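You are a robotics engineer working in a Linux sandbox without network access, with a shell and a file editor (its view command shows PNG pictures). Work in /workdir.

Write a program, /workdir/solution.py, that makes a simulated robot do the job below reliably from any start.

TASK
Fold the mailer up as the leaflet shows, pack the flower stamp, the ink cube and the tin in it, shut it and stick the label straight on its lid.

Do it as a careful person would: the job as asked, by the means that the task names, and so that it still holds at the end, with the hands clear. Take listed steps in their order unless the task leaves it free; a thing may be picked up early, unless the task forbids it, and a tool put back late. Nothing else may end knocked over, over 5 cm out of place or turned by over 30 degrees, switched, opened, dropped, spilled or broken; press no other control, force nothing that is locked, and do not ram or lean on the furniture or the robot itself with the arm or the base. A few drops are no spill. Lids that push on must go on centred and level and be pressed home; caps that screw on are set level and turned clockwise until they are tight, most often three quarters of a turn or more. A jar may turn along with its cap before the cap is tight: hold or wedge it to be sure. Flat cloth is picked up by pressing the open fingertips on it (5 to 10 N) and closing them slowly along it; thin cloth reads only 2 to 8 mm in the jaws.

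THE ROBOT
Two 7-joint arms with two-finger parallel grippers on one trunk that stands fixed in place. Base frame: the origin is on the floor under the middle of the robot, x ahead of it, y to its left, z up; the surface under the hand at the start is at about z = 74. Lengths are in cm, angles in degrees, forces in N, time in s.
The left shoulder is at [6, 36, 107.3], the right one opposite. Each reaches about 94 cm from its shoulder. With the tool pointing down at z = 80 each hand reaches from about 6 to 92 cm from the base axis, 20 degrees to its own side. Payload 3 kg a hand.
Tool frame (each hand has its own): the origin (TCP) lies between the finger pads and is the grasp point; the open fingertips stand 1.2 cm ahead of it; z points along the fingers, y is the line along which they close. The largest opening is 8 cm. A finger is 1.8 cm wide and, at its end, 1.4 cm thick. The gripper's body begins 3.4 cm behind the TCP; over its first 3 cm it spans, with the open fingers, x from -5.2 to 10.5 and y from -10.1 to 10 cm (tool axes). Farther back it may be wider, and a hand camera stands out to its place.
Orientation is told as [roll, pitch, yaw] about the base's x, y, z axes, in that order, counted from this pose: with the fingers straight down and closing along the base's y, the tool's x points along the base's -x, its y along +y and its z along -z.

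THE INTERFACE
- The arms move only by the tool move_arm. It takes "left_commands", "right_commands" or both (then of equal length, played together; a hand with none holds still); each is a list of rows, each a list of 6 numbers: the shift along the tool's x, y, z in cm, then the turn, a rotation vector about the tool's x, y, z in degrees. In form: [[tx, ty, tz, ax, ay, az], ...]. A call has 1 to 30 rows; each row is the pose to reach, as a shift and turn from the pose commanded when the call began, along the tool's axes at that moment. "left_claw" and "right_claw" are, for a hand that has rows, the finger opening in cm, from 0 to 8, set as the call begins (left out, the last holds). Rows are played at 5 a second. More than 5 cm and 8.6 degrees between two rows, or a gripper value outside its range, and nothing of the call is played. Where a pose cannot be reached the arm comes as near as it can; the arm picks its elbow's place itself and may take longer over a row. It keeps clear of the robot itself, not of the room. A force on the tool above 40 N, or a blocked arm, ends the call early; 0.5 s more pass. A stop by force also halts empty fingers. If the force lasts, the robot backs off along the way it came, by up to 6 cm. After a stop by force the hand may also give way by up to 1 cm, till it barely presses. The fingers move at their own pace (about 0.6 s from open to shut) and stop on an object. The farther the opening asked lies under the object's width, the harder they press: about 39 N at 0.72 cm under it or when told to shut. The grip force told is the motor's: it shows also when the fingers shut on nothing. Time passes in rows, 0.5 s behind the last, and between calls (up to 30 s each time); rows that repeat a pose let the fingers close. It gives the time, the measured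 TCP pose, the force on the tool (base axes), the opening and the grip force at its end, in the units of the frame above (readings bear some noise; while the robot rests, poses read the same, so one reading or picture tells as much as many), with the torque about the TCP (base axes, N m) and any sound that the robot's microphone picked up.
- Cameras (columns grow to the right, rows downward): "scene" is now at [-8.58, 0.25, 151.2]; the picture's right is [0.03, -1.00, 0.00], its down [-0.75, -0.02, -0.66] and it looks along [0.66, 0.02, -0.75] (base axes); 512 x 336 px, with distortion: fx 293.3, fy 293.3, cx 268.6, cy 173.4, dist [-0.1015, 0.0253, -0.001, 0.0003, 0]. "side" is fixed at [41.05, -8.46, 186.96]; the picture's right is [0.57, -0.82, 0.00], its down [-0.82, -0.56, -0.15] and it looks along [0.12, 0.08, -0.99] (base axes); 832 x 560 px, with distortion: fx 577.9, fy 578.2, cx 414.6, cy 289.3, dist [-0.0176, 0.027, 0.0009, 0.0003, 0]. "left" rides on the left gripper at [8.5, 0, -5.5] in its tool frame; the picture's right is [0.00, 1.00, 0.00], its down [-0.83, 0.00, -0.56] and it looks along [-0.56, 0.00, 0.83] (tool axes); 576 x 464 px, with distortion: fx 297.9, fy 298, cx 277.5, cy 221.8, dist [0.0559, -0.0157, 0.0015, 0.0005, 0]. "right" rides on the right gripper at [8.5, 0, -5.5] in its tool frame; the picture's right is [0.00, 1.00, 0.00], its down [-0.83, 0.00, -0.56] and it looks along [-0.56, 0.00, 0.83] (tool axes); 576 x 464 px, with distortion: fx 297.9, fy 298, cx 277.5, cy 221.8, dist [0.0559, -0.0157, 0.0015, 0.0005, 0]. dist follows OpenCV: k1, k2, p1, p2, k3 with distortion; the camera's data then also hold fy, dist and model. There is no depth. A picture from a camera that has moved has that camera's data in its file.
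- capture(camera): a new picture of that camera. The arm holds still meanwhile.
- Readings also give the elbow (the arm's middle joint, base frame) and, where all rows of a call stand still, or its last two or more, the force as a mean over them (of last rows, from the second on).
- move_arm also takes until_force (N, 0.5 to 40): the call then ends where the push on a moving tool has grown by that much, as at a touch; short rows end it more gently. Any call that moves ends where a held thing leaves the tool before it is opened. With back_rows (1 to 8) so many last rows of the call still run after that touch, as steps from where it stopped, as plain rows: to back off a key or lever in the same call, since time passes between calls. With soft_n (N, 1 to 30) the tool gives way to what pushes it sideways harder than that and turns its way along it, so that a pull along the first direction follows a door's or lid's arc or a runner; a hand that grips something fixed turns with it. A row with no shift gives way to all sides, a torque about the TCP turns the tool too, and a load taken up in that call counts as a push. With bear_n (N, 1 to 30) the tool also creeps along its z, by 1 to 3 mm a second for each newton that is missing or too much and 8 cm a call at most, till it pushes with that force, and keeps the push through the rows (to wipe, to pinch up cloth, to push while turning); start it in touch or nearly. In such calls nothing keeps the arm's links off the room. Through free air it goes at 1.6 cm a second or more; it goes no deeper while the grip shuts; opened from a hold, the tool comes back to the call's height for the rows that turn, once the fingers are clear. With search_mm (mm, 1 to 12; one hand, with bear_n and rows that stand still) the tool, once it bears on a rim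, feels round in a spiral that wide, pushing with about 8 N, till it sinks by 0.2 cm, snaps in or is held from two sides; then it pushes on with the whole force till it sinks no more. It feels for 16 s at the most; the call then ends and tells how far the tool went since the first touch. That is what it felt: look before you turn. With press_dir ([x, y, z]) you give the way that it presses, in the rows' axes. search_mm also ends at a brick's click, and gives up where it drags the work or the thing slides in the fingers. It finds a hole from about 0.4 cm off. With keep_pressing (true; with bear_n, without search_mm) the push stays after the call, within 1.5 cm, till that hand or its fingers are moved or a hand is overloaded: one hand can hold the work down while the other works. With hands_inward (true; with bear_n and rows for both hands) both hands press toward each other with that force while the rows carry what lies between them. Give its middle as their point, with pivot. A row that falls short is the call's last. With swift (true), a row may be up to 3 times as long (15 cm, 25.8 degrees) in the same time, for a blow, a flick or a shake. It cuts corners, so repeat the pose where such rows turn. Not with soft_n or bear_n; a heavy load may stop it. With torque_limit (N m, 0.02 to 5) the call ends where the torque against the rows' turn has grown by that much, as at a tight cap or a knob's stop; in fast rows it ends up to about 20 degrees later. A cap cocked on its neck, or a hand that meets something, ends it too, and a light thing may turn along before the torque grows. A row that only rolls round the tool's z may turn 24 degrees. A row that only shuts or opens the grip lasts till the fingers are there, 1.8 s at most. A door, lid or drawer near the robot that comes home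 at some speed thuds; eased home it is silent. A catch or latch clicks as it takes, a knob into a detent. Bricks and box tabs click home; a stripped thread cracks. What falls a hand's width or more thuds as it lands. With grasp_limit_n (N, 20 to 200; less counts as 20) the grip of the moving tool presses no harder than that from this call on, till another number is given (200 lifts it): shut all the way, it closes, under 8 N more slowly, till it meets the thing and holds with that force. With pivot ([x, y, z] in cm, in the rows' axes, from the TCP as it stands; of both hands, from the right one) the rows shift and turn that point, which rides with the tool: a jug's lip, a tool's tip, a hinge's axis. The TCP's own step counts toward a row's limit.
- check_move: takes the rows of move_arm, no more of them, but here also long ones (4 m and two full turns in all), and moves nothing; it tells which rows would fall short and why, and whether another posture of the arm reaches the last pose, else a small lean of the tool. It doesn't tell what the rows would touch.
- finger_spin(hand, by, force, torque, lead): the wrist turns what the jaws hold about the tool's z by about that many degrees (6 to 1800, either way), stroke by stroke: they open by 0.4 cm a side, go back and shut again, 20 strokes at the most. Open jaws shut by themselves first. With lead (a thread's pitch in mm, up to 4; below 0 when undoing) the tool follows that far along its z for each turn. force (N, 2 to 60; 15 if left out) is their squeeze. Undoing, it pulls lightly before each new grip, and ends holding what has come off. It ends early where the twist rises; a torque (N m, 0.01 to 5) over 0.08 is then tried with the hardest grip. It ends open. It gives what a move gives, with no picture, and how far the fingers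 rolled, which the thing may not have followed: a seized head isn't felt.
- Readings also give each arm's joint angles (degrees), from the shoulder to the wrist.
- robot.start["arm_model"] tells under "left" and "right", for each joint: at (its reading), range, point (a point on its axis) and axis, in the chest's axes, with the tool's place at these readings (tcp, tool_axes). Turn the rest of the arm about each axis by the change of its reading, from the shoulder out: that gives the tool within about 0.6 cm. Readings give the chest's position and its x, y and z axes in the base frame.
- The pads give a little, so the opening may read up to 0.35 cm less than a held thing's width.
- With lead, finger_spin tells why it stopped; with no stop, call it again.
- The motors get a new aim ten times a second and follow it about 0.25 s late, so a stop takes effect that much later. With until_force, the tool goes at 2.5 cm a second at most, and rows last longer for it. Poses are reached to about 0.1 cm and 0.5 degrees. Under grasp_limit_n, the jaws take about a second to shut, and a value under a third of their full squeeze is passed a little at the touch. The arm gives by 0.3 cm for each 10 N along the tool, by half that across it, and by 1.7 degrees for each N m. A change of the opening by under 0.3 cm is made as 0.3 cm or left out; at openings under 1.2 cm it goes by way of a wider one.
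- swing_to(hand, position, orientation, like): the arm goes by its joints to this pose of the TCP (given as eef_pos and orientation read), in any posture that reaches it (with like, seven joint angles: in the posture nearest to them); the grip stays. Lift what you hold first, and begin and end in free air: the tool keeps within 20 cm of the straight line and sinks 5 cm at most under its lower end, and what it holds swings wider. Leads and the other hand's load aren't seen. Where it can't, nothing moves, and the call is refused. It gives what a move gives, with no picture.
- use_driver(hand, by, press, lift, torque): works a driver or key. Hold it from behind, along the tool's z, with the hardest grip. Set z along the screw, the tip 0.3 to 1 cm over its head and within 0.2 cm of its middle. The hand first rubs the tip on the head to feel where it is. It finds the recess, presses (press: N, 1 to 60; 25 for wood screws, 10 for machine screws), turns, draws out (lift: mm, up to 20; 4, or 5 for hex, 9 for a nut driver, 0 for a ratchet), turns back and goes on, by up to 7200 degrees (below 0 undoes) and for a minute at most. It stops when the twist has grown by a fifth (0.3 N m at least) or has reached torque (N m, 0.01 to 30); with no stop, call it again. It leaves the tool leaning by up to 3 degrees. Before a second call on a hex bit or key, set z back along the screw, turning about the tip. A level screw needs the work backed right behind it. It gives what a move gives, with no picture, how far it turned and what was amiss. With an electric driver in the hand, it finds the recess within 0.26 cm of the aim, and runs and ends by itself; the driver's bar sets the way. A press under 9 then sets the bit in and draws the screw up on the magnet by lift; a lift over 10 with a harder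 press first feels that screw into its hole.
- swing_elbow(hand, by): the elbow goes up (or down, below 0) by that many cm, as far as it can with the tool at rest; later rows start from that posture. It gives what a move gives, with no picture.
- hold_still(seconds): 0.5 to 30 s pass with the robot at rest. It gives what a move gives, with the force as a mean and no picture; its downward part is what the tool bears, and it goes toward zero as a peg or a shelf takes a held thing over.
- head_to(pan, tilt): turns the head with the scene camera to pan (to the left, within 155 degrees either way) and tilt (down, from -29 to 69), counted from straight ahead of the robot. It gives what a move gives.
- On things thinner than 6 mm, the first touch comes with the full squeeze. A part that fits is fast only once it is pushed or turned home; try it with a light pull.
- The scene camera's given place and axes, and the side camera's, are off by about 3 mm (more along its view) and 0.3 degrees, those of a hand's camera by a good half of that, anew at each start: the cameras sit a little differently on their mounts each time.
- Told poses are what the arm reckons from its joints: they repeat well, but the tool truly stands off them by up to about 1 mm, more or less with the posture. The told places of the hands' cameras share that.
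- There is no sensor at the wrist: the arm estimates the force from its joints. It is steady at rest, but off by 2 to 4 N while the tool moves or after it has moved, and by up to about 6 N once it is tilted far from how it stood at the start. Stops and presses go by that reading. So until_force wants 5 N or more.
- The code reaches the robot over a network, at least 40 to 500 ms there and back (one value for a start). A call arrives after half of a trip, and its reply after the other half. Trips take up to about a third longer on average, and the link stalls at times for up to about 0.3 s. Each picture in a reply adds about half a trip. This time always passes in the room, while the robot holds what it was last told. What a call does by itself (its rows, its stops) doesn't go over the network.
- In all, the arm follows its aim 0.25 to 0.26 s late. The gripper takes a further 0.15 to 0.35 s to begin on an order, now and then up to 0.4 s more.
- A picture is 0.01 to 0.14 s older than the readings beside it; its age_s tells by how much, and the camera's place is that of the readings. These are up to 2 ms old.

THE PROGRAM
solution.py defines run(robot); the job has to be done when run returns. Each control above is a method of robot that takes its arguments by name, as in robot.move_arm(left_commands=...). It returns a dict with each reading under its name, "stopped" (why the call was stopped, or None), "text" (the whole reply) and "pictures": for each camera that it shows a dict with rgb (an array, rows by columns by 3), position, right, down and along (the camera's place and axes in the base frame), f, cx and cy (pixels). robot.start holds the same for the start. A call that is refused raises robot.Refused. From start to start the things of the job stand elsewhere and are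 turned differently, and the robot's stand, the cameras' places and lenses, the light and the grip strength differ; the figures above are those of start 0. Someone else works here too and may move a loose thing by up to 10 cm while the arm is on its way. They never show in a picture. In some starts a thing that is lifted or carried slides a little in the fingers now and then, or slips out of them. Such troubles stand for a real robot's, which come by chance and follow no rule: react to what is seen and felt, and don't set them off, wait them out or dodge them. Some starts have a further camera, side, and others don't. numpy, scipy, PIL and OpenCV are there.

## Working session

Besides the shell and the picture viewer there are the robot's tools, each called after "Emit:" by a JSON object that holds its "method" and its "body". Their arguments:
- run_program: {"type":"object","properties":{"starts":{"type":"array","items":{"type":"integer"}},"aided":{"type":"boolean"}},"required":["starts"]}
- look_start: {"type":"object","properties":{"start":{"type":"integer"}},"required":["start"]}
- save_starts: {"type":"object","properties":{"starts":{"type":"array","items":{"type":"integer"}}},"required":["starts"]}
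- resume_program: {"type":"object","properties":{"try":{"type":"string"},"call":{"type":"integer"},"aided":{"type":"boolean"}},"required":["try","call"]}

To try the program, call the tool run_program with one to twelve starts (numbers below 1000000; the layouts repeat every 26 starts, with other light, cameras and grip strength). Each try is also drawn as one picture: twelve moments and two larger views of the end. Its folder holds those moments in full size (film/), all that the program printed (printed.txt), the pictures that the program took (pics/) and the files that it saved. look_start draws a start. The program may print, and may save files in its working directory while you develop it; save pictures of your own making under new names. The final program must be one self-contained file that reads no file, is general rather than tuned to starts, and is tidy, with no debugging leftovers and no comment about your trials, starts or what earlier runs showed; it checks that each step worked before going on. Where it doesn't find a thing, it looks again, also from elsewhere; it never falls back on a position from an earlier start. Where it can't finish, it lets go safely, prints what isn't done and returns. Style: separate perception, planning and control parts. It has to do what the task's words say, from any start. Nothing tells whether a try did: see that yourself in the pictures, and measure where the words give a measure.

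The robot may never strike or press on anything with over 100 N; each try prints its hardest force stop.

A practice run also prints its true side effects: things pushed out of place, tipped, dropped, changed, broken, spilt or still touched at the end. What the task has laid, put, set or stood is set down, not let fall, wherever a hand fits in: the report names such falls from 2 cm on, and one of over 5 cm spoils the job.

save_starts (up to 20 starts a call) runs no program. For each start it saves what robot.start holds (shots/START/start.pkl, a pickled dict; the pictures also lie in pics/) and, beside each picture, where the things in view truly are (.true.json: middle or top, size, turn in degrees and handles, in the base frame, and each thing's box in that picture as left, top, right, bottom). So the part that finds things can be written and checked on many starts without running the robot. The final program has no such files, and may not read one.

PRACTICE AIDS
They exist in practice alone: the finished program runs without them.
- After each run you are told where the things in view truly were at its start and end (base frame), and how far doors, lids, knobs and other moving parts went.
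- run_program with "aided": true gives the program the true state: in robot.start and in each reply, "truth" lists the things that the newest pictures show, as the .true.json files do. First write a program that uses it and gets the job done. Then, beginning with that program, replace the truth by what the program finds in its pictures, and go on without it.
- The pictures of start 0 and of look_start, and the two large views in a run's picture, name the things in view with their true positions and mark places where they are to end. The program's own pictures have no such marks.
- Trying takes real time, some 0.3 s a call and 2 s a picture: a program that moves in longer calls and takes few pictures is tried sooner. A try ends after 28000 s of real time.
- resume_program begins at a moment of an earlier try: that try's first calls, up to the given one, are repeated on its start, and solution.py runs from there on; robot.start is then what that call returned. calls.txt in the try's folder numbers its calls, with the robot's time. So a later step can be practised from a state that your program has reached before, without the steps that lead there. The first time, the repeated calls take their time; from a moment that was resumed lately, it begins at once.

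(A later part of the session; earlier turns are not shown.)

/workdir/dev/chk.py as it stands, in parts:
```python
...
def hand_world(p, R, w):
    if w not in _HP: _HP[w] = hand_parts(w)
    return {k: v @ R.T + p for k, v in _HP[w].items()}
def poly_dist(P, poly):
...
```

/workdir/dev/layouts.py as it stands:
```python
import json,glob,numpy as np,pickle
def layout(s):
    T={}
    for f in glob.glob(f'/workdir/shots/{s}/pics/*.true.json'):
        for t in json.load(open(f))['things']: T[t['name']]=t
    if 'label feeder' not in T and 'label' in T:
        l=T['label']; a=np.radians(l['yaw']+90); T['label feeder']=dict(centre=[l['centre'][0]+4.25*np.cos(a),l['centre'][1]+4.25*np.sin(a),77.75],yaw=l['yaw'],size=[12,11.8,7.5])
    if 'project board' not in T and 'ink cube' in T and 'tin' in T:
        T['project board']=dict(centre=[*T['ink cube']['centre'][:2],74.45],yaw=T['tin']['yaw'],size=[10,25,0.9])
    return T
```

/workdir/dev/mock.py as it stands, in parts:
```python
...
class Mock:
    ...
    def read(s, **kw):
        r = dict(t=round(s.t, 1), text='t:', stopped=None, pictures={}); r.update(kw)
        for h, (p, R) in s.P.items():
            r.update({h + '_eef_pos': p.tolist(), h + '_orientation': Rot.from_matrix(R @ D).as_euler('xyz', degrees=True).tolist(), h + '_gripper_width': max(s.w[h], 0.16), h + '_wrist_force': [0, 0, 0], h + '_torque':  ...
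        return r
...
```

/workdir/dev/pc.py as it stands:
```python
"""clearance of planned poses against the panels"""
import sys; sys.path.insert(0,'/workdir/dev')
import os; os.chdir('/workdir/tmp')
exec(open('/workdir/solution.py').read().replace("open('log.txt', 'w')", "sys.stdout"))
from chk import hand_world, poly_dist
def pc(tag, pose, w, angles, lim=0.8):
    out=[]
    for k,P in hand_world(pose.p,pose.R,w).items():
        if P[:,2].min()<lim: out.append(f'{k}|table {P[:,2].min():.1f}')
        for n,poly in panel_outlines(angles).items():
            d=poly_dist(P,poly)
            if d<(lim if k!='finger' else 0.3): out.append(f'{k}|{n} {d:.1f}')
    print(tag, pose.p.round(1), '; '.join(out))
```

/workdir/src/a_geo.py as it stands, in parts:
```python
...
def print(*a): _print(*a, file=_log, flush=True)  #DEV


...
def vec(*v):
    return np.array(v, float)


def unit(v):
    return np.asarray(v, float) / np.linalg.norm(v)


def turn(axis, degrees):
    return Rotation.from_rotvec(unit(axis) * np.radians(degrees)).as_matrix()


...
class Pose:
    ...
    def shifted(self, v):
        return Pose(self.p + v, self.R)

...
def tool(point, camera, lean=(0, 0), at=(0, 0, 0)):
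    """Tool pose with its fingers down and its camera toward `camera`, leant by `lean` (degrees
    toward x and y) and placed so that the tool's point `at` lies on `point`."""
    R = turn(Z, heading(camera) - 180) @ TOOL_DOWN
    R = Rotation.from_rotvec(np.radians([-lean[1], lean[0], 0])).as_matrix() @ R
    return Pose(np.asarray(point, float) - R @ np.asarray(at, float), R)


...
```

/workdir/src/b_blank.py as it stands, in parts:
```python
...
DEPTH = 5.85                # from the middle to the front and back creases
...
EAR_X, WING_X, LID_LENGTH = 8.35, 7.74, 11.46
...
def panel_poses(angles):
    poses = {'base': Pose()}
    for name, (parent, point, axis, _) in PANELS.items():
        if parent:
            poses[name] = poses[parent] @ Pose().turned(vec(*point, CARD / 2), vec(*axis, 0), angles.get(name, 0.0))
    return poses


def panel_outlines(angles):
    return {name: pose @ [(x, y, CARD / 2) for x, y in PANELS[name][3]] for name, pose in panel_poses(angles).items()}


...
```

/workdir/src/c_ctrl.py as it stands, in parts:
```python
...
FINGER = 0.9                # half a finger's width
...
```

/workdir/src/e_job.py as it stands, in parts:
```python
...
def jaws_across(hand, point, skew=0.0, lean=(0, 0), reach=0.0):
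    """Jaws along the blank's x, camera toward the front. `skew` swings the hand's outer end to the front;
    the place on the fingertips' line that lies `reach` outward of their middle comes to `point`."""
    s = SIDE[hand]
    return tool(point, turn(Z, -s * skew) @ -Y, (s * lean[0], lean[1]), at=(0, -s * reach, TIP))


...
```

View /workdir/runs/027_start25/film.png

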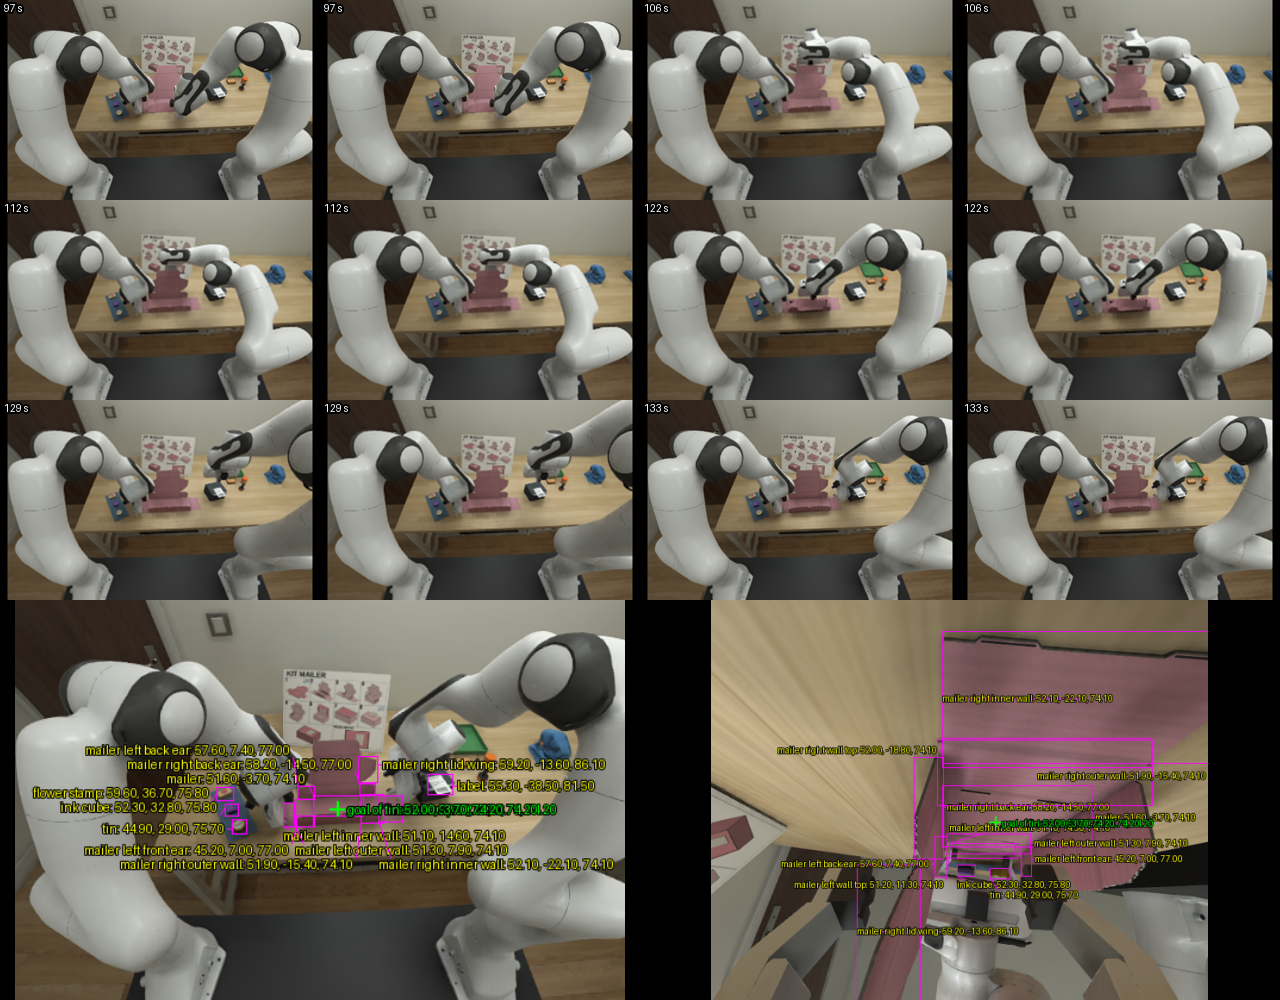

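```bash
cd /workdir && cat dev/mock.py; cat dev/chk.py; ls runs/027_start25 runs/027_start25/film
```

```text
"""kinematic stand-in for the robot: reach, arm against arm, hands against the room"""
import sys, os, numpy as np
sys.path.insert(0, '/workdir/dev')
from layouts import layout
from chk import Kin, hand_world, _S, cKDTree, Rot, poly_dist
import pickle
D = np.diag([-1., 1, -1])
def boxdist(P, t, top):
    a = np.radians(t['yaw']); q = (P[:, :2] - t['centre'][:2]) @ np.array([[np.cos(a), -np.sin(a)], [np.sin(a), np.cos(a)]])
    d = np.column_stack([np.abs(q) - np.array(t['size'][:2]) / 2, P[:, 2] - top])
    return np.linalg.norm(np.maximum(d, 0), axis=1) + np.minimum(d.max(1), 0)
class Mock:
    class Refused(Exception): pass
    def __init__(s, n):
        s.start = pickle.load(open(f'/workdir/shots/{n}/start.pkl', 'rb')); s.T = layout(n); s.t = 0; s.tag = ''; s.worst = {}; s.panels = None
        s.K = {h: Kin(s.start['arm_model'][h]) for h in ('left', 'right')}; s.q = {h: s.K[h].at.copy() for h in s.K}
        s.P = {h: (np.array(s.start[h + '_eef_pos']), Rot.from_euler('xyz', s.start[h + '_orientation'], degrees=True).as_matrix() @ D) for h in s.K}
        s.w = {h: 8.0 for h in s.K}; s.cache = {}
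    def note(s, what, v):
        k = (s.tag, what); s.worst[k] = min(s.worst.get(k, 1e9), v)
    def read(s, **kw):
        r = dict(t=round(s.t, 1), text='t:', stopped=None, pictures={}); r.update(kw)
        for h, (p, R) in s.P.items():
            r.update({h + '_eef_pos': p.tolist(), h + '_orientation': Rot.from_matrix(R @ D).as_euler('xyz', degrees=True).tolist(), h + '_gripper_width': max(s.w[h], 0.16), h + '_wrist_force': [0, 0, 0], h + '_torque': [0, 0, 0], h + '_finger_force': 25, h + '_joint angles': s.q[h].tolist()})
        return r
    def check(s, moved):
        for h in s.K:
            if h in moved or h not in s.cache:
                s.q[h], e = s.K[h].ik(*s.P[h], s.q[h], it=14)
                s.note(h[0] + '.reach', -e + 3 if e > 0.3 else 9); m = np.minimum(s.q[h] - s.K[h].rng[:, 0], s.K[h].rng[:, 1] - s.q[h]); s.note(f'{h[0]}.j{m.argmin() + 1}', m.min() / 2)
                parts = hand_world(*s.P[h], round(s.w[h] * 2) / 2); A = np.vstack([v[::3] for v in parts.values()]); S = s.K[h].spheres(s.q[h]); s.cache[h] = (A, S, cKDTree(A))
                B = np.vstack([v for k, v in parts.items() if k != 'finger']); s.note(h[0] + '.table', B[:, 2].min() - 74 + 1); s.note(h[0] + '.tip', (parts['finger'][:, 2].min() - 74) * 10 + 3)
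                for n, top in (('label feeder', 81.6), ('project board', 76.7)):
                    if n in s.T: s.note(h[0] + '.' + n.split()[1], min(boxdist(A, s.T[n], top).min(), (boxdist(S[:, :3], s.T[n], top) - S[:, 3]).min()))
        (A, S, TA), (B, U, TB) = s.cache['left'], s.cache['right']
        s.note('arms', min((np.linalg.norm(S[:, None, :3] - U[None, :, :3], axis=2) - S[:, None, 3] - U[None, :, 3]).min(), (TA.query(U[:, :3])[0] - U[:, 3]).min(), (TB.query(S[:, :3])[0] - S[:, 3]).min()))
        s.note('hands', TA.query(B, distance_upper_bound=4)[0].min() + 1)
    def move_arm(s, until_force=None, **kw):
        rows = {h: kw[h + '_commands'] for h in s.K if h + '_commands' in kw}; P0 = dict(s.P)
        for h in rows: s.w[h] = kw.get(h + '_claw', s.w[h])
        for k in range(len(next(iter(rows.values())))):
            for h in rows:
                r = np.array(rows[h][k]); p, R = P0[h]; new = (p + R @ r[:3], R @ Rot.from_rotvec(r[3:], degrees=True).as_matrix())
                assert np.linalg.norm(new[0] - s.P[h][0]) <= 5 and np.degrees(Rot.from_matrix(new[1].T @ s.P[h][1]).magnitude()) <= 8.6, (s.tag, 'row too long')
                s.P[h] = new; low = hand_world(*new, round(s.w[h] * 2) / 2)['finger'][:, 2].min()
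                if until_force and low < 74.05:
                    s.P[h] = (new[0] + [0, 0, 74.05 - low], new[1]); s.check(rows); s.t += 1
                    return s.read(stopped='touch', text='t: as was asked')
            s.t += 0.2; s.check(rows)
        s.t += 0.7
        return s.read(stopped='touch', text='t: as was asked') if until_force else s.read()
    def hold_still(s, seconds): s.t += seconds + 0.2; return s.read()
    def summary(s, lim=2.0):
        return '; '.join(f'{t}:{w} {v:.1f}' for (t, w), v in s.worst.items() if v < lim)
"""offline checker: hand / arm geometry against the mailer"""
import itertools, pickle, os
import numpy as np, cv2
from scipy.spatial.transform import Rotation as Rot
from scipy.spatial import cKDTree
def _boxpts(x, y, z, d=0.4):
    g = [np.linspace(a, b, max(2, int(abs(b - a) / d) + 2)) for a, b in (x, y, z)]
    P = np.array(np.meshgrid(*g, indexing='ij')).reshape(3, -1).T
    on = np.zeros(len(P), bool)
    for k, (a, b) in enumerate((x, y, z)): on |= (P[:, k] == a) | (P[:, k] == b)
    return P[on]
def hand_parts(w):
    F = []
    for s in (1, -1):
        p = _boxpts((-.9, .9), (0, 1), (-3.4, 1.2), 0.2); p[:, 1] *= np.interp(p[:, 2], [-3.4, -2.2, -0.3, 1.2], [2.6, 2.6, 1.5, 1.4]); p[:, 0] *= np.interp(p[:, 2], [-3.4, -0.3, 1.2], [1.17, 1.0, 1.0]); p[:, 1] = s * (p[:, 1] + w / 2); F.append(p)
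    B = _boxpts((-1, 1), (-10.1, 10.1), (-10.5, -3.4), 0.2); B[:, 0] *= np.interp(abs(B[:, 1]), [0, 3, 10.1], [3.15, 3.1, 2.1]) * np.interp(B[:, 2], [-7, -3.4], [1, 0.7])
    C = _boxpts((-1.1, 1.1), (-1.8, 1.8), (-1.1, 1.1)) @ Rot.from_euler('y', -34, degrees=True).as_matrix().T + [9.3, 0, -6.7]
    C = np.vstack([C, np.linspace([3, 0, -9.6], [8.5, 0, -7.3], 10)])
    a = np.linspace(0, 6.28, 40); FL = np.array([[4.5 * np.cos(t), 4.5 * np.sin(t), z] for t in a for z in np.arange(-26, -10.5, 0.7)])
    return dict(finger=np.vstack(F), body=B[::3], block=_boxpts((-5.2, -3), (-2.2, 2.2), (-7.9, -3.8)), cam=C, flange=FL, plug=_boxpts((-1, 1), (-10, -4), (-12.6, -10.5)))
_HP = {}
def hand_world(p, R, w):
    if w not in _HP: _HP[w] = hand_parts(w)
    return {k: v @ R.T + p for k, v in _HP[w].items()}
def poly_dist(P, poly):
    o = poly[0]; n = np.cross(poly[1] - o, poly[-1] - o); n /= np.linalg.norm(n); u = (poly[1] - o) / np.linalg.norm(poly[1] - o); v = np.cross(n, u)
    q = np.column_stack([(P - o) @ u, (P - o) @ v]); h = (P - o) @ n; V = np.column_stack([(poly - o) @ u, (poly - o) @ v])
    d = np.full(len(P), 1e9); inside = np.zeros(len(P), bool)
    for a, b in zip(V, np.roll(V, -1, 0)):
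        t = np.clip((q - a) @ (b - a) / ((b - a) @ (b - a)), 0, 1); d = np.minimum(d, np.linalg.norm(q - a - t[:, None] * (b - a), axis=1))
        with np.errstate(all='ignore'): inside ^= ((a[1] > q[:, 1]) != (b[1] > q[:, 1])) & (q[:, 0] < (b[0] - a[0]) * (q[:, 1] - a[1]) / (b[1] - a[1]) + a[0])
    d[inside] = 0
    return np.hypot(d, h).min() - 0.075
class Kin:
    def __init__(s, m):
        s.at = np.array(m['at']); s.rng = np.array(m['range']); s.pt = np.array(m['point']) + [0, 0, 107.3]; s.ax = np.array(m['axis']); s.ax /= np.linalg.norm(s.ax, axis=1)[:, None]
        s.side = -np.sign(s.pt[0][1]) * np.sign(s.ax[5][1]); s.tcp = np.array(m['tcp']) + [0, 0, 107.3]; s.R = np.array(m['tool_axes']).T
    def fk(s, q):
        R = np.eye(3); t = np.zeros(3); pts = []; axs = []
        for p, a, d in zip(s.pt, s.ax, np.radians(q - s.at)):
            pts.append(R @ p + t); axs.append(R @ a)
            K = np.array([[0, -a[2], a[1]], [a[2], 0, -a[0]], [-a[1], a[0], 0]]); r = np.eye(3) + np.sin(d) * K + (1 - np.cos(d)) * K @ K
            t = R @ (p - r @ p) + t; R = R @ r
        return R @ s.tcp + t, R @ s.R, np.array(pts), np.array(axs)
    def ik(s, p, R, q, it=60):
        q = np.array(q, float); mid = np.array([0, 0, 0, 110, 0, 70, -45.]); wt = np.array([.3, .3, 1, .3, .5, .5, .05])
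        for i in range(it):
            p0, R0_, pts, axs = s.fk(q)
            e = np.r_[p - p0, 30 * Rot.from_matrix(R @ R0_.T).as_rotvec()]
            J = np.vstack([np.cross(axs, p0 - pts).T, 30 * axs.T]); Ji = J.T @ np.linalg.inv(J @ J.T + 2 * np.eye(6))
            n = np.linalg.norm(e); dq = Ji @ (e * min(1, 8 / (n + 1e-9)))
            if i < it - 8: dq += (np.eye(7) - Ji @ J) @ (np.radians(mid - q) * wt * 0.3)
            q = np.clip(q + np.degrees(dq), s.rng[:, 0], s.rng[:, 1])
        return q, n
    def spheres(s, q):
        p, R, pts, axs = s.fk(q); top = p - R[:, 2] * 20.7
        seg = [(pts[1], pts[2], 7), (pts[2], pts[3], 7), (pts[3], pts[4], 6.5), (pts[4], top, 5.5), (pts[4], pts[4] + axs[5] * s.side * 8, 5), (pts[4] + axs[5] * s.side * 8, pts[4] + axs[5] * s.side * 8 + (pts[3] - pts[4]) * 0.4, 3.5)]
        return np.vstack([np.column_stack([np.linspace(a, b, 12), np.full(12, r)]) for a, b, r in seg])
_S = pickle.load(open('/workdir/shots/4/start.pkl', 'rb'))
KIN = {h: Kin(_S['arm_model'][h]) for h in ('left', 'right')}
MA = np.array([[0, 1., 0], [-1, 0, 0], [0, 0, 1]])
def report(tag, hands, polys, centres=((40, 0), (56, -8)), lim=1.0, Q={}):
    """hands: {side: (p, R, w)} in the mailer frame"""
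    out = []; H = {h: hand_world(*v) for h, v in hands.items()}
    for h, parts in H.items():
        for k, P in parts.items():
            if P[:, 2].min() < lim: out.append(f'{h[0]}.{k}|table {P[:, 2].min():.2f}')
            for n, poly in polys.items():
                d = poly_dist(P, poly)
                if d < lim and not (k == 'finger' and d > 0.4): out.append(f'{h[0]}.{k}|{n} {d:.2f}')
    A = {h: np.vstack(list(p.values())) for h, p in H.items()}
    if len(A) == 2: out.append(f"hands {cKDTree(A['left']).query(A['right'])[0].min():.1f}")
    for c in centres:
        c = np.array([*c, 74.]); S = {}; txt = []
        for h, (p, R, w) in hands.items():
            key = (h, tuple(c)); q, e = KIN[h].ik(c + MA @ p, MA @ R, Q.get(key, KIN[h].at)); 
            if e < 0.3: Q[key] = q
            m = np.minimum(q - KIN[h].rng[:, 0], KIN[h].rng[:, 1] - q)
            if e > 0.3 or m.min() < 8: txt.append(f'{h[0]}:err{e:.1f} j{m.argmin() + 1}={q[m.argmin()]:.0f}')
            sp = KIN[h].spheres(q); sp[:, :3] = (sp[:, :3] - c) @ MA; S[h] = sp
            for n in ('lid', 'tuck', 'Lw', 'Rw'):
                if n in polys:
                    d = min(poly_dist(x[None, :3], polys[n]) - x[3] for x in sp[24:])
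                    if d < 2: txt.append(f'{h[0]}arm|{n} {d:.1f}')
        if len(S) == 2:
            d = (np.linalg.norm(S['left'][:, None, :3] - S['right'][None, :, :3], axis=2) - S['left'][:, None, 3] - S['right'][None, :, 3]).min()
            for a, b in (('left', 'right'), ('right', 'left')): d = min(d, (cKDTree(A[a]).query(S[b][:, :3])[0] - S[b][:, 3]).min())
            txt.append(f'arms {d:.1f}')
        out.append('[' + ' '.join(txt) + ']')
    print(tag, ' '.join(out))
runs/027_start25:
calls.txt
film
film.png
log.txt
printed.txt
solution.py

runs/027_start25/film:
00_97s.png
01_97s.png
02_106s.png
03_106s.png
04_112s.png
05_112s.png
06_122s.png
07_122s.png
08_129s.png
09_129s.png
10_133s.png
11_133s.png
```

```bash
cd /workdir && cat > tmp/t2.py <<'E'
exec(open('/workdir/dev/pc.py').read())
import itertools, chk
h='right'
def pose_for(angle, skew, lo, ly, w, r=4.6, z=2.6):
    name='right back ear'
    panel = panel_poses({'back': 84, name: angle})[name]
    point = panel @ vec((EAR_X + r), (DEPTH + 2.4), 0)
    pose = jaws_across(h, (*point[:2], z), skew, (lo,ly), w / 2)
    inward = unit(panel.R[:, 2] * (1, 1, 0))
    return pose.shifted(-FINGER * abs(inward @ pose.R[:, 0]) * inward)
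def clear(pose,w,angles,polys):
    H=hand_world(pose.p,pose.R,w); m=9; why=''
    for k,P in H.items():
        P=P[::2] if k in('finger',) else P[::3] if k in ('body','flange') else P
        d=P[:,2].min()+(0.4 if k=='finger' else -0.3)
        if d<m: m,why=d,k+'|table'
        if k!='finger':
            d=np.maximum(21.5-P[:,0],P[:,2]-7.5).min()
            if d<m: m,why=d,k+'|feeder'
        for n,poly in polys.items():
            if k=='finger' and n=='right back ear': continue
            d=poly_dist(P,poly)+(0.4 if k=='finger' else 0)
            if d<m: m,why=d,k+'|'+n
            if m<0.05: return m,why
    return m,why
import sys
fe=int(sys.argv[1]); w=float(sys.argv[2])
for a in (-14,15,45,75,110,148):
    angles={'front':85,'back':83,'right back ear':max(a,0),'right front ear':fe}
    polys={n:p for n,p in panel_outlines(angles).items() if n in ('right wing','lid','front','back','right front ear','right back ear')}
    res=[]
    for sk,lo,ly in itertools.product((-60,-45,-30,-15,0),(0,8,16,24),(-22,-15,-8,0)):
        m,why=clear(pose_for(a,sk,lo,ly,w),w,angles,polys); res.append((round(m,1),sk,lo,ly,why))
    res.sort(reverse=True); print(a,res[:5])
E
(OMP_NUM_THREADS=1 python3 tmp/t2.py 0 6 > tmp/o1 &  OMP_NUM_THREADS=1 python3 tmp/t2.py 88 6 > tmp/o2; wait); cat tmp/o1 tmp/o2
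```

```text
-14 [(np.float64(0.0), 0, 16, -15, 'body|feeder'), (np.float64(0.0), 0, 16, -22, 'body|feeder'), (np.float64(-0.0), 0, 8, 0, 'body|lid'), (np.float64(-0.0), 0, 0, 0, 'body|lid'), (np.float64(0.0), -15, 16, 0, 'body|feeder')]
15 [(np.float64(-0.0), 0, 0, -15, 'body|lid'), (np.float64(0.0), 0, 0, -22, 'block|lid'), (np.float64(0.0), -15, 8, 0, 'body|lid'), (np.float64(-0.0), -15, 8, -22, 'block|lid'), (np.float64(-0.0), -30, 16, -22, 'block|right wing')]
45 [(np.float64(1.2), -45, 16, -8, 'cam|feeder'), (np.float64(1.1), -15, 8, -22, 'block|right wing'), (np.float64(1.1), -15, 0, -22, 'cam|right front ear'), (np.float64(0.8), -30, 16, -15, 'body|feeder'), (np.float64(0.8), -45, 16, 0, 'block|right wing')]
75 [(np.float64(2.1), 0, 16, -22, 'cam|right front ear'), (np.float64(2.0), 0, 8, -22, 'cam|right front ear'), (np.float64(2.0), -15, 16, -22, 'cam|right front ear'), (np.float64(1.9), 0, 0, -22, 'cam|front'), (np.float64(1.9), -15, 16, -15, 'block|right wing')]
110 [(np.float64(2.0), 0, 24, -22, 'cam|front'), (np.float64(2.0), 0, 16, -22, 'cam|front'), (np.float64(2.0), 0, 8, -22, 'cam|front'), (np.float64(2.0), 0, 0, -22, 'cam|front'), (np.float64(2.0), -15, 16, -22, 'cam|right front ear')]
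148 [(np.float64(0.9), 0, 8, -22, 'cam|front'), (np.float64(0.9), -15, 0, -22, 'cam|front'), (np.float64(0.8), 0, 16, -22, 'cam|front'), (np.float64(0.8), 0, 0, -22, 'cam|front'), (np.float64(0.7), 0, 24, -22, 'cam|front')]
-14 [(np.float64(0.0), 0, 16, -15, 'body|feeder'), (np.float64(0.0), 0, 16, -22, 'body|feeder'), (np.float64(-0.0), 0, 8, 0, 'body|lid'), (np.float64(-0.0), 0, 0, 0, 'body|lid'), (np.float64(0.0), -15, 16, 0, 'body|feeder')]
15 [(np.float64(-0.0), 0, 0, -15, 'body|lid'), (np.float64(0.0), 0, 0, -22, 'block|lid'), (np.float64(0.0), -15, 8, 0, 'body|lid'), (np.float64(-0.0), -15, 8, -22, 'block|lid'), (np.float64(-0.0), -30, 16, -22, 'block|right wing')]
45 [(np.float64(0.9), -15, 8, -22, 'body|right front ear'), (np.float64(0.8), -30, 16, -15, 'body|feeder'), (np.float64(0.6), 0, 8, -22, 'block|right wing'), (np.float64(0.5), 0, 0, -22, 'cam|front'), (np.float64(0.4), -15, 16, -22, 'body|feeder')]
75 [(np.float64(1.3), 0, 16, -15, 'block|right wing'), (np.float64(1.3), 0, 8, -15, 'body|right front ear'), (np.float64(1.3), 0, 0, -15, 'body|right front ear'), (np.float64(1.2), -15, 24, -15, 'body|feeder'), (np.float64(1.2), -15, 16, -15, 'body|right front ear')]
110 [(np.float64(1.4), -15, 0, -15, 'finger|right front ear'), (np.float64(1.3), -30, 16, -8, 'body|right front ear'), (np.float64(1.2), -15, 24, -8, 'block|lid'), (np.float64(1.2), -15, 16, -8, 'block|lid'), (np.float64(1.2), -30, 8, -8, 'body|front')]
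148 [(np.float64(0.9), 0, 8, -22, 'body|right front ear'), (np.float64(0.9), -15, 0, -22, 'cam|front'), (np.float64(0.8), 0, 0, -22, 'cam|front'), (np.float64(0.8), -30, 24, -22, 'cam|right front ear'), (np.float64(0.7), -15, 8, -22, 'cam|front')]
```

```bash
cd /workdir && sed -e 's/(lo,ly), w \/ 2)/(lo,ly), -w \/ 2)/' -e 's/for a in (-14,15,45,75,110,148)/for a in (-14,15,40,60,80,100)/' -e 's/product((-60,-45,-30,-15,0),(0,8,16,24),(-22,-15,-8,0))/product((75,90,105,120,135),(18,25,32,38),(-15,-8,0))/' -e 's/res.append((round(m,1)/res.append((float(round(m,1))/' tmp/t2.py > tmp/t3.py; (OMP_NUM_THREADS=1 python3 tmp/t3.py 88 8 > tmp/o1 &  OMP_NUM_THREADS=1 python3 tmp/t3.py 88 5 > tmp/o2; wait); (OMP_NUM_THREADS=1 python3 tmp/t3.py 0 6 > tmp/o3 &  OMP_NUM_THREADS=1 python3 tmp/t3.py 0 3 > tmp/o4; wait); cat tmp/o1; echo; cat tmp/o2; echo; cat tmp/o3; echo; cat tmp/o4
```

```text
-14 [(0.7, 105, 25, -15, 'body|right wing'), (0.5, 90, 25, 0, 'block|feeder'), (0.4, 105, 32, -15, 'block|feeder'), (0.4, 105, 25, -8, 'cam|lid'), (0.4, 90, 25, -8, 'block|feeder')]
15 [(1.0, 105, 25, 0, 'body|right wing'), (0.9, 105, 25, -8, 'block|feeder'), (0.9, 105, 25, -15, 'block|feeder'), (0.9, 105, 18, -15, 'body|right wing'), (0.5, 105, 18, -8, 'body|right wing')]
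40 [(1.0, 105, 25, 0, 'body|right wing'), (0.9, 105, 25, -8, 'finger|right front ear'), (0.8, 105, 32, -8, 'block|feeder'), (0.8, 105, 32, -15, 'finger|right front ear'), (0.7, 105, 32, 0, 'block|feeder')]
60 [(0.8, 135, 32, -8, 'cam|lid'), (0.7, 105, 38, 0, 'finger|right front ear'), (0.7, 90, 32, -8, 'body|right wing'), (0.6, 135, 25, -8, 'cam|lid'), (0.6, 90, 38, 0, 'block|feeder')]
80 [(0.7, 135, 38, -8, 'finger|front'), (0.6, 135, 32, -8, 'finger|front'), (0.4, 135, 38, -15, 'finger|front'), (0.4, 135, 25, -8, 'finger|front'), (0.4, 90, 38, 0, 'body|right wing')]
100 [(0.5, 135, 38, -8, 'finger|front'), (0.5, 135, 32, -8, 'finger|front'), (0.3, 135, 38, -15, 'finger|front'), (0.3, 135, 25, -8, 'finger|front'), (0.3, 135, 18, -8, 'finger|front')]

-14 [(0.4, 90, 25, -8, 'body|right wing'), (0.3, 90, 25, 0, 'body|right wing'), (0.3, 90, 25, -15, 'block|feeder'), (0.1, 105, 25, -15, 'cam|lid'), (-0.0, 120, 32, -15, 'body|feeder')]
15 [(0.7, 105, 18, -15, 'body|right wing'), (0.6, 105, 25, -8, 'block|feeder'), (0.6, 105, 25, -15, 'block|feeder'), (0.5, 90, 25, 0, 'body|right wing'), (0.4, 105, 25, 0, 'cam|lid')]
40 [(1.1, 105, 25, -8, 'block|feeder'), (1.1, 105, 25, -15, 'block|feeder'), (0.8, 105, 25, 0, 'body|right wing'), (0.6, 105, 18, -15, 'body|right wing'), (0.6, 90, 25, -15, 'body|right wing')]
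60 [(1.0, 105, 32, 0, 'finger|right front ear'), (0.9, 105, 38, 0, 'body|feeder'), (0.9, 105, 38, -8, 'finger|right front ear'), (0.8, 105, 32, -8, 'finger|right front ear'), (0.7, 105, 38, -15, 'finger|right front ear')]
80 [(0.3, 135, 32, -15, 'finger|right front ear'), (0.3, 135, 25, -15, 'finger|right front ear'), (0.3, 120, 38, 0, 'finger|right front ear'), (0.3, 120, 38, -8, 'finger|right front ear'), (0.3, 120, 38, -15, 'finger|right front ear')]
100 [(0.4, 135, 38, -8, 'cam|lid'), (0.4, 135, 32, -8, 'cam|lid'), (0.4, 120, 32, 0, 'finger|right front ear'), (0.4, 120, 32, -8, 'finger|right front ear'), (0.3, 135, 25, -8, 'cam|lid')]

-14 [(0.4, 90, 25, -8, 'block|feeder'), (0.2, 90, 25, 0, 'body|right wing'), (-0.0, 135, 25, -8, 'body|feeder'), (0.0, 135, 25, -15, 'cam|right wing'), (-0.0, 135, 18, -8, 'body|right wing')]
15 [(0.8, 105, 25, 0, 'block|feeder'), (0.7, 105, 25, -8, 'block|feeder'), (0.5, 105, 18, -8, 'body|right front ear'), (0.5, 90, 25, 0, 'block|feeder'), (0.3, 90, 25, -8, 'block|feeder')]
40 [(1.0, 105, 25, 0, 'body|right wing'), (0.8, 120, 25, -8, 'body|right front ear'), (0.7, 105, 25, -8, 'body|right front ear'), (0.6, 120, 18, -8, 'body|right front ear'), (0.6, 105, 32, -8, 'block|feeder')]
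60 [(0.8, 120, 32, 0, 'body|feeder'), (0.8, 120, 25, 0, 'cam|lid'), (0.8, 105, 38, 0, 'finger|right front ear'), (0.8, 105, 32, 0, 'finger|right front ear'), (0.7, 120, 32, -8, 'finger|right front ear')]
80 [(1.0, 120, 32, 0, 'finger|front'), (0.9, 120, 38, 0, 'body|feeder'), (0.7, 120, 25, 0, 'body|right wing'), (0.3, 135, 32, -8, 'block|right front ear'), (0.3, 135, 25, -8, 'block|right front ear')]
100 [(0.7, 120, 38, 0, 'block|right front ear'), (0.7, 120, 32, 0, 'body|right wing'), (0.2, 135, 18, -8, 'block|right front ear'), (0.2, 105, 38, 0, 'body|right wing'), (0.1, 135, 25, -8, 'block|right front ear')]

-14 [(0.3, 90, 25, -15, 'block|feeder'), (0.2, 90, 25, -8, 'body|right wing'), (0.0, 135, 18, -15, 'body|feeder'), (0.0, 120, 25, 0, 'body|feeder'), (0.0, 120, 25, -8, 'body|right wing')]
15 [(0.5, 105, 25, -8, 'block|feeder'), (0.5, 90, 25, 0, 'block|feeder'), (0.3, 90, 25, -8, 'block|feeder'), (0.2, 105, 18, -8, 'body|right wing'), (-0.0, 120, 25, 0, 'body|feeder')]
40 [(0.7, 105, 25, 0, 'body|right wing'), (0.7, 105, 25, -8, 'body|right front ear'), (0.3, 105, 18, -8, 'body|right wing'), (0.2, 105, 32, 0, 'block|feeder'), (0.2, 105, 32, -8, 'block|feeder')]
60 [(1.1, 105, 32, 0, 'block|feeder'), (0.7, 120, 25, -8, 'body|right front ear'), (0.7, 105, 38, 0, 'body|feeder'), (0.6, 120, 18, -8, 'body|right front ear'), (0.6, 90, 38, 0, 'block|feeder')]
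80 [(1.0, 105, 38, 0, 'body|right front ear'), (0.7, 120, 32, -8, 'body|right front ear'), (0.7, 120, 25, -8, 'body|right front ear'), (0.5, 135, 25, -15, 'body|front'), (0.5, 120, 18, -8, 'body|right wing')]
100 [(0.6, 120, 38, -8, 'body|right front ear'), (0.5, 120, 32, -8, 'body|front'), (0.4, 120, 38, 0, 'cam|lid'), (0.4, 120, 32, 0, 'cam|lid'), (0.3, 120, 38, -15, 'body|right front ear')]
```

```bash
cd /workdir && python3 - <<'E'
s=open('tmp/t2.py').read()
a=s.index('def pose_for'); b=s.index('def clear')
s=s[:a]+'''def pose_for(angle, skew, lo, ly, w, r=4.5, z=4.3):
    name='right back ear'
    panel = panel_poses({'back': 83, name: angle})[name]
    point = panel @ vec((EAR_X + r), (DEPTH + z), 0)
    pose = tool((*point[:2], z), turn(Z, -skew) @ -Y, (lo,ly), at=(0, w/2+0.72, 0))
    inward = panel.R[:, 2]
    return pose.shifted(-(FINGER * abs(inward @ pose.R[:, 0])+0.72*abs(inward @ pose.R[:, 1])) * inward)
'''+s[b:]
s=s.replace('21.5-P','23-P').replace("product((-60,-45,-30,-15,0),(0,8,16,24),(-22,-15,-8,0))","product((-55,-40,-25,-10,5),(-6,0,7,14),(-28,-22,-15,-8))").replace('res.append((round(m,1)','res.append((float(round(m,1))').replace('(-14,15,45,75,110,148)','(-8,15,45,75,110,148)')
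s=s.replace("if m<0.05: return m,why","if m<-0.5: return m,why")
s+='print(pose_for(0,0,0,0,w).p)\n'
open('tmp/t3.py','w').write(s)
E
(OMP_NUM_THREADS=1 python3 tmp/t3.py 0 8 > tmp/o1 &  OMP_NUM_THREADS=1 python3 tmp/t3.py 88 8 > tmp/o2; wait); cat tmp/o1; echo; cat tmp/o2
```

```text
-8 [(-0.0, -10, 0, -15, 'body|lid'), (-0.0, -25, -6, -28, 'body|right wing'), (-0.0, -40, 0, -22, 'body|right wing'), (-0.0, -55, -6, -22, 'body|right wing'), (-0.0, -55, -6, -28, 'body|right wing')]
15 [(0.4, -10, -6, -28, 'block|right wing'), (0.3, -10, -6, -22, 'body|right wing'), (-0.0, -40, -6, -8, 'body|right wing'), (-0.0, -55, 7, -8, 'body|right wing'), (-0.0, -55, 0, -15, 'body|right wing')]
45 [(0.8, 5, -6, -8, 'body|feeder'), (0.4, 5, -6, -15, 'body|feeder'), (0.4, -10, -6, -28, 'block|right wing'), (0.1, 5, -6, -22, 'body|feeder'), (0.1, -10, 0, -8, 'body|feeder')]
75 [(1.3, -10, -6, -28, 'body|feeder'), (0.9, -10, -6, -22, 'block|right wing'), (0.6, 5, -6, -8, 'block|right wing'), (0.6, 5, -6, -15, 'body|feeder'), (0.4, -25, 0, -28, 'block|right wing')]
110 [(1.6, -10, -6, -28, 'cam|right front ear'), (1.2, 5, -6, -15, 'body|feeder'), (1.0, -10, -6, -22, 'block|right wing'), (0.9, 5, -6, -22, 'body|feeder'), (0.9, 5, -6, -28, 'body|feeder')]
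148 [(0.8, 5, -6, -22, 'block|lid'), (0.7, 5, 0, -22, 'block|right wing'), (0.7, 5, -6, -28, 'cam|front'), (0.6, 5, 7, -22, 'block|right wing'), (0.5, 5, 0, -28, 'cam|front')]
[17.57  7.34  4.19]

-8 [(-0.0, -10, 0, -15, 'body|lid'), (-0.0, -25, -6, -28, 'body|right wing'), (-0.0, -40, 0, -22, 'body|right wing'), (-0.0, -55, -6, -22, 'body|right wing'), (-0.0, -55, -6, -28, 'body|right wing')]
15 [(0.4, -10, -6, -28, 'block|right wing'), (0.3, -10, -6, -22, 'body|right wing'), (-0.0, -40, -6, -8, 'body|right wing'), (-0.0, -55, 7, -8, 'body|right wing'), (-0.0, -55, 0, -15, 'body|right wing')]
45 [(0.8, 5, -6, -8, 'body|feeder'), (0.4, 5, -6, -15, 'body|feeder'), (0.4, -10, -6, -28, 'block|right wing'), (0.1, 5, -6, -22, 'body|feeder'), (0.1, -10, 0, -8, 'body|feeder')]
75 [(0.9, -10, -6, -22, 'block|right wing'), (0.9, -10, -6, -28, 'body|right front ear'), (0.6, 5, -6, -8, 'block|right wing'), (0.6, 5, -6, -15, 'body|feeder'), (0.4, -25, 0, -28, 'block|right wing')]
110 [(1.2, 5, -6, -15, 'body|feeder'), (1.2, -10, -6, -28, 'body|right front ear'), (1.0, -10, -6, -22, 'block|right wing'), (0.9, 5, -6, -22, 'body|feeder'), (0.9, 5, -6, -28, 'body|feeder')]
148 [(0.8, 5, -6, -22, 'block|lid'), (0.7, 5, 0, -22, 'block|right wing'), (0.7, 5, -6, -28, 'cam|front'), (0.6, 5, 7, -22, 'block|right wing'), (0.5, 5, 0, -28, 'cam|front')]
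[17.57  7.34  4.19]
```

```bash
cd /workdir && cat dev/layouts.py; python3 - <<'E'
import sys; sys.path.insert(0,'dev')
from layouts import layout
import numpy as np
def corners(t):
    a=np.radians(t['yaw']); R=np.array([[np.cos(a),-np.sin(a)],[np.sin(a),np.cos(a)]])
    return np.array([R@(np.array(t['size'][:2])/2*s)+t['centre'][:2] for s in ([1,1],[1,-1],[-1,-1],[-1,1])])
for n in range(26):
    T=layout(n); m=T['mailer']; f=T.get('label feeder'); b=T.get('project board')
    F=corners(f); B=corners(b) if b else np.zeros((4,2))
    print(n, 'M',m['centre'][:2],round(m['yaw']),'| F',f['centre'][:2],round(f['yaw']),'xmin %.0f ymax %.0f'%(F[:,0].min(),F[:,1].max()),'| B',b and b['centre'][:2],b and round(b['yaw']),'x %.0f-%.0f ymin %.0f'%(B[:,0].min(),B[:,0].max(),B[:,1].min()),'| gap %.0f'%(B[:,1].min()-F[:,1].max()))
E
```

```text
import json,glob,numpy as np,pickle
def layout(s):
    T={}
    for f in glob.glob(f'/workdir/shots/{s}/pics/*.true.json'):
        for t in json.load(open(f))['things']: T[t['name']]=t
    if 'label feeder' not in T and 'label' in T:
        l=T['label']; a=np.radians(l['yaw']+90); T['label feeder']=dict(centre=[l['centre'][0]+4.25*np.cos(a),l['centre'][1]+4.25*np.sin(a),77.75],yaw=l['yaw'],size=[12,11.8,7.5])
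    if 'project board' not in T and 'ink cube' in T and 'tin' in T:
        T['project board']=dict(centre=[*T['ink cube']['centre'][:2],74.45],yaw=T['tin']['yaw'],size=[10,25,0.9])
    return T
0 M [57.5, -1.6] -125 | F [np.float64(67.2677168126131), np.float64(-32.27693621443247)] -69 xmin 60 ymax -25 | B [50.6, 37.9] 25 x 41-60 ymin 24 | gap 49
1 M [60.8, -3.3] -19 | F [64.0, -28.0] -90 xmin 58 ymax -22 | B [59.9, 41.8] 34 x 49-71 ymin 29 | gap 51
2 M [51.3, 3.3] -80 | F [65.5, -32.4] -73 xmin 58 ymax -25 | B [52.7, 35.0] 116 x 39-66 ymin 25 | gap 50
3 M [59.7, -8.3] -177 | F [np.float64(63.95), np.float64(-48.0)] -90 xmin 58 ymax -42 | B [54.2, 20.8] 47 x 42-67 ymin 9 | gap 51
4 M [54.6, -9.7] -95 | F [66.6, -39.2] -98 xmin 60 ymax -32 | B [58.8, 27.0] 152 x 49-69 ymin 14 | gap 46
5 M [54.8, -21.4] -13 | F [63.8, -47.6] -66 xmin 56 ymax -40 | B [55.4, 19.2] -115 x 42-69 ymin 9 | gap 49
6 M [49.6, 0.3] -91 | F [np.float64(67.08677772780057), np.float64(-25.270540376106926)] -63 xmin 59 ymax -17 | B [57.2, 39.7] -142 x 46-69 ymin 27 | gap 44
7 M [40.9, 0.2] -105 | F [np.float64(51.6642952128429), np.float64(-31.54257974507163)] -107 xmin 44 ymax -24 | B [48.0, 36.3] 42 x 36-60 ymin 24 | gap 48
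8 M [49.5, -3.4] -72 | F [62.4, -37.7] -94 xmin 56 ymax -31 | B [49.3, 24.0] 95 x 36-62 ymin 18 | gap 49
9 M [43.2, 7.6] -64 | F [57.0, -28.2] -84 xmin 51 ymax -22 | B [43.8, 32.5] -77 x 30-57 ymin 25 | gap 46
10 M [54.7, 5.3] -77 | F [70.0, -28.3] -113 xmin 62 ymax -20 | B [64.0, 37.0] -91 x 51-77 ymin 32 | gap 52
11 M [43.7, -7.0] -127 | F [57.5, -47.9] -68 xmin 50 ymax -40 | B [61.0, 19.5] 106 x 48-74 ymin 11 | gap 51
12 M [49.5, 3.7] 138 | F [56.7, -32.6] -59 xmin 49 ymax -24 | B [60.3, 27.5] 60 x 47-74 ymin 17 | gap 41
13 M [44.7, 11.9] -105 | F [58.1, -22.9] -111 xmin 50 ymax -15 | B [46.0, 42.7] 77 x 33-59 ymin 35 | gap 50
14 M [44.8, -5.2] -59 | F [55.4, -38.1] -110 xmin 48 ymax -30 | B [47.0, 29.4] 110 x 34-60 ymin 20 | gap 51
15 M [50.8, -3.1] -69 | F [np.float64(68.88536220773786), np.float64(-32.728541237777755)] -74 xmin 62 ymax -25 | B [70.3, 32.4] -31 x 60-81 ymin 19 | gap 44
16 M [41.3, 7.2] -102 | F [np.float64(49.212145627172866), np.float64(-23.63939270392059)] -67 xmin 41 ymax -16 | B [43.8, 42.6] -12 x 36-51 ymin 29 | gap 45
17 M [56.3, 11.9] -147 | F [69.3, -27.2] -105 xmin 62 ymax -20 | B [66.4, 42.0] 132 x 54-79 ymin 30 | gap 50
18 M [47.8, 5.1] -96 | F [63.2, -26.6] -71 xmin 56 ymax -19 | B [57.2, 34.0] 123 x 44-70 ymin 23 | gap 42
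19 M [41.1, -3.2] -81 | F [48.9, -34.6] -74 xmin 42 ymax -27 | B [39.5, 27.9] -109 x 26-53 ymin 19 | gap 46
20 M [44.2, -1.1] -26 | F [59.3, -31.9] -114 xmin 51 ymax -24 | B [50.9, 37.6] 127 x 38-64 ymin 26 | gap 50
21 M [49.6, -4.2] -116 | F [np.float64(60.0419901942544), np.float64(-32.713322226093524)] -108 xmin 53 ymax -25 | B [63.6, 28.7] -84 x 51-77 ymin 22 | gap 48
22 M [56.2, -0.7] -118 | F [np.float64(75.66434991376805), np.float64(-37.58528410118613)] -57 xmin 67 ymax -29 | B [56.2, 22.2] 86 x 43-69 ymin 16 | gap 46
23 M [40.3, 1.4] -90 | F [53.0, -23.1] -106 xmin 46 ymax -16 | B [43.1, 41.7] -163 x 35-52 ymin 28 | gap 44
24 M [54.4, -13.2] -32 | F [61.4, -42.5] -120 xmin 53 ymax -34 | B [43.7, 22.2] -179 x 38-49 ymin 10 | gap 44
25 M [50.1, -3.6] -84 | F [59.5, -37.5] -76 xmin 52 ymax -30 | B [52.3, 32.8] -62 x 39-66 ymin 23 | gap 53
```

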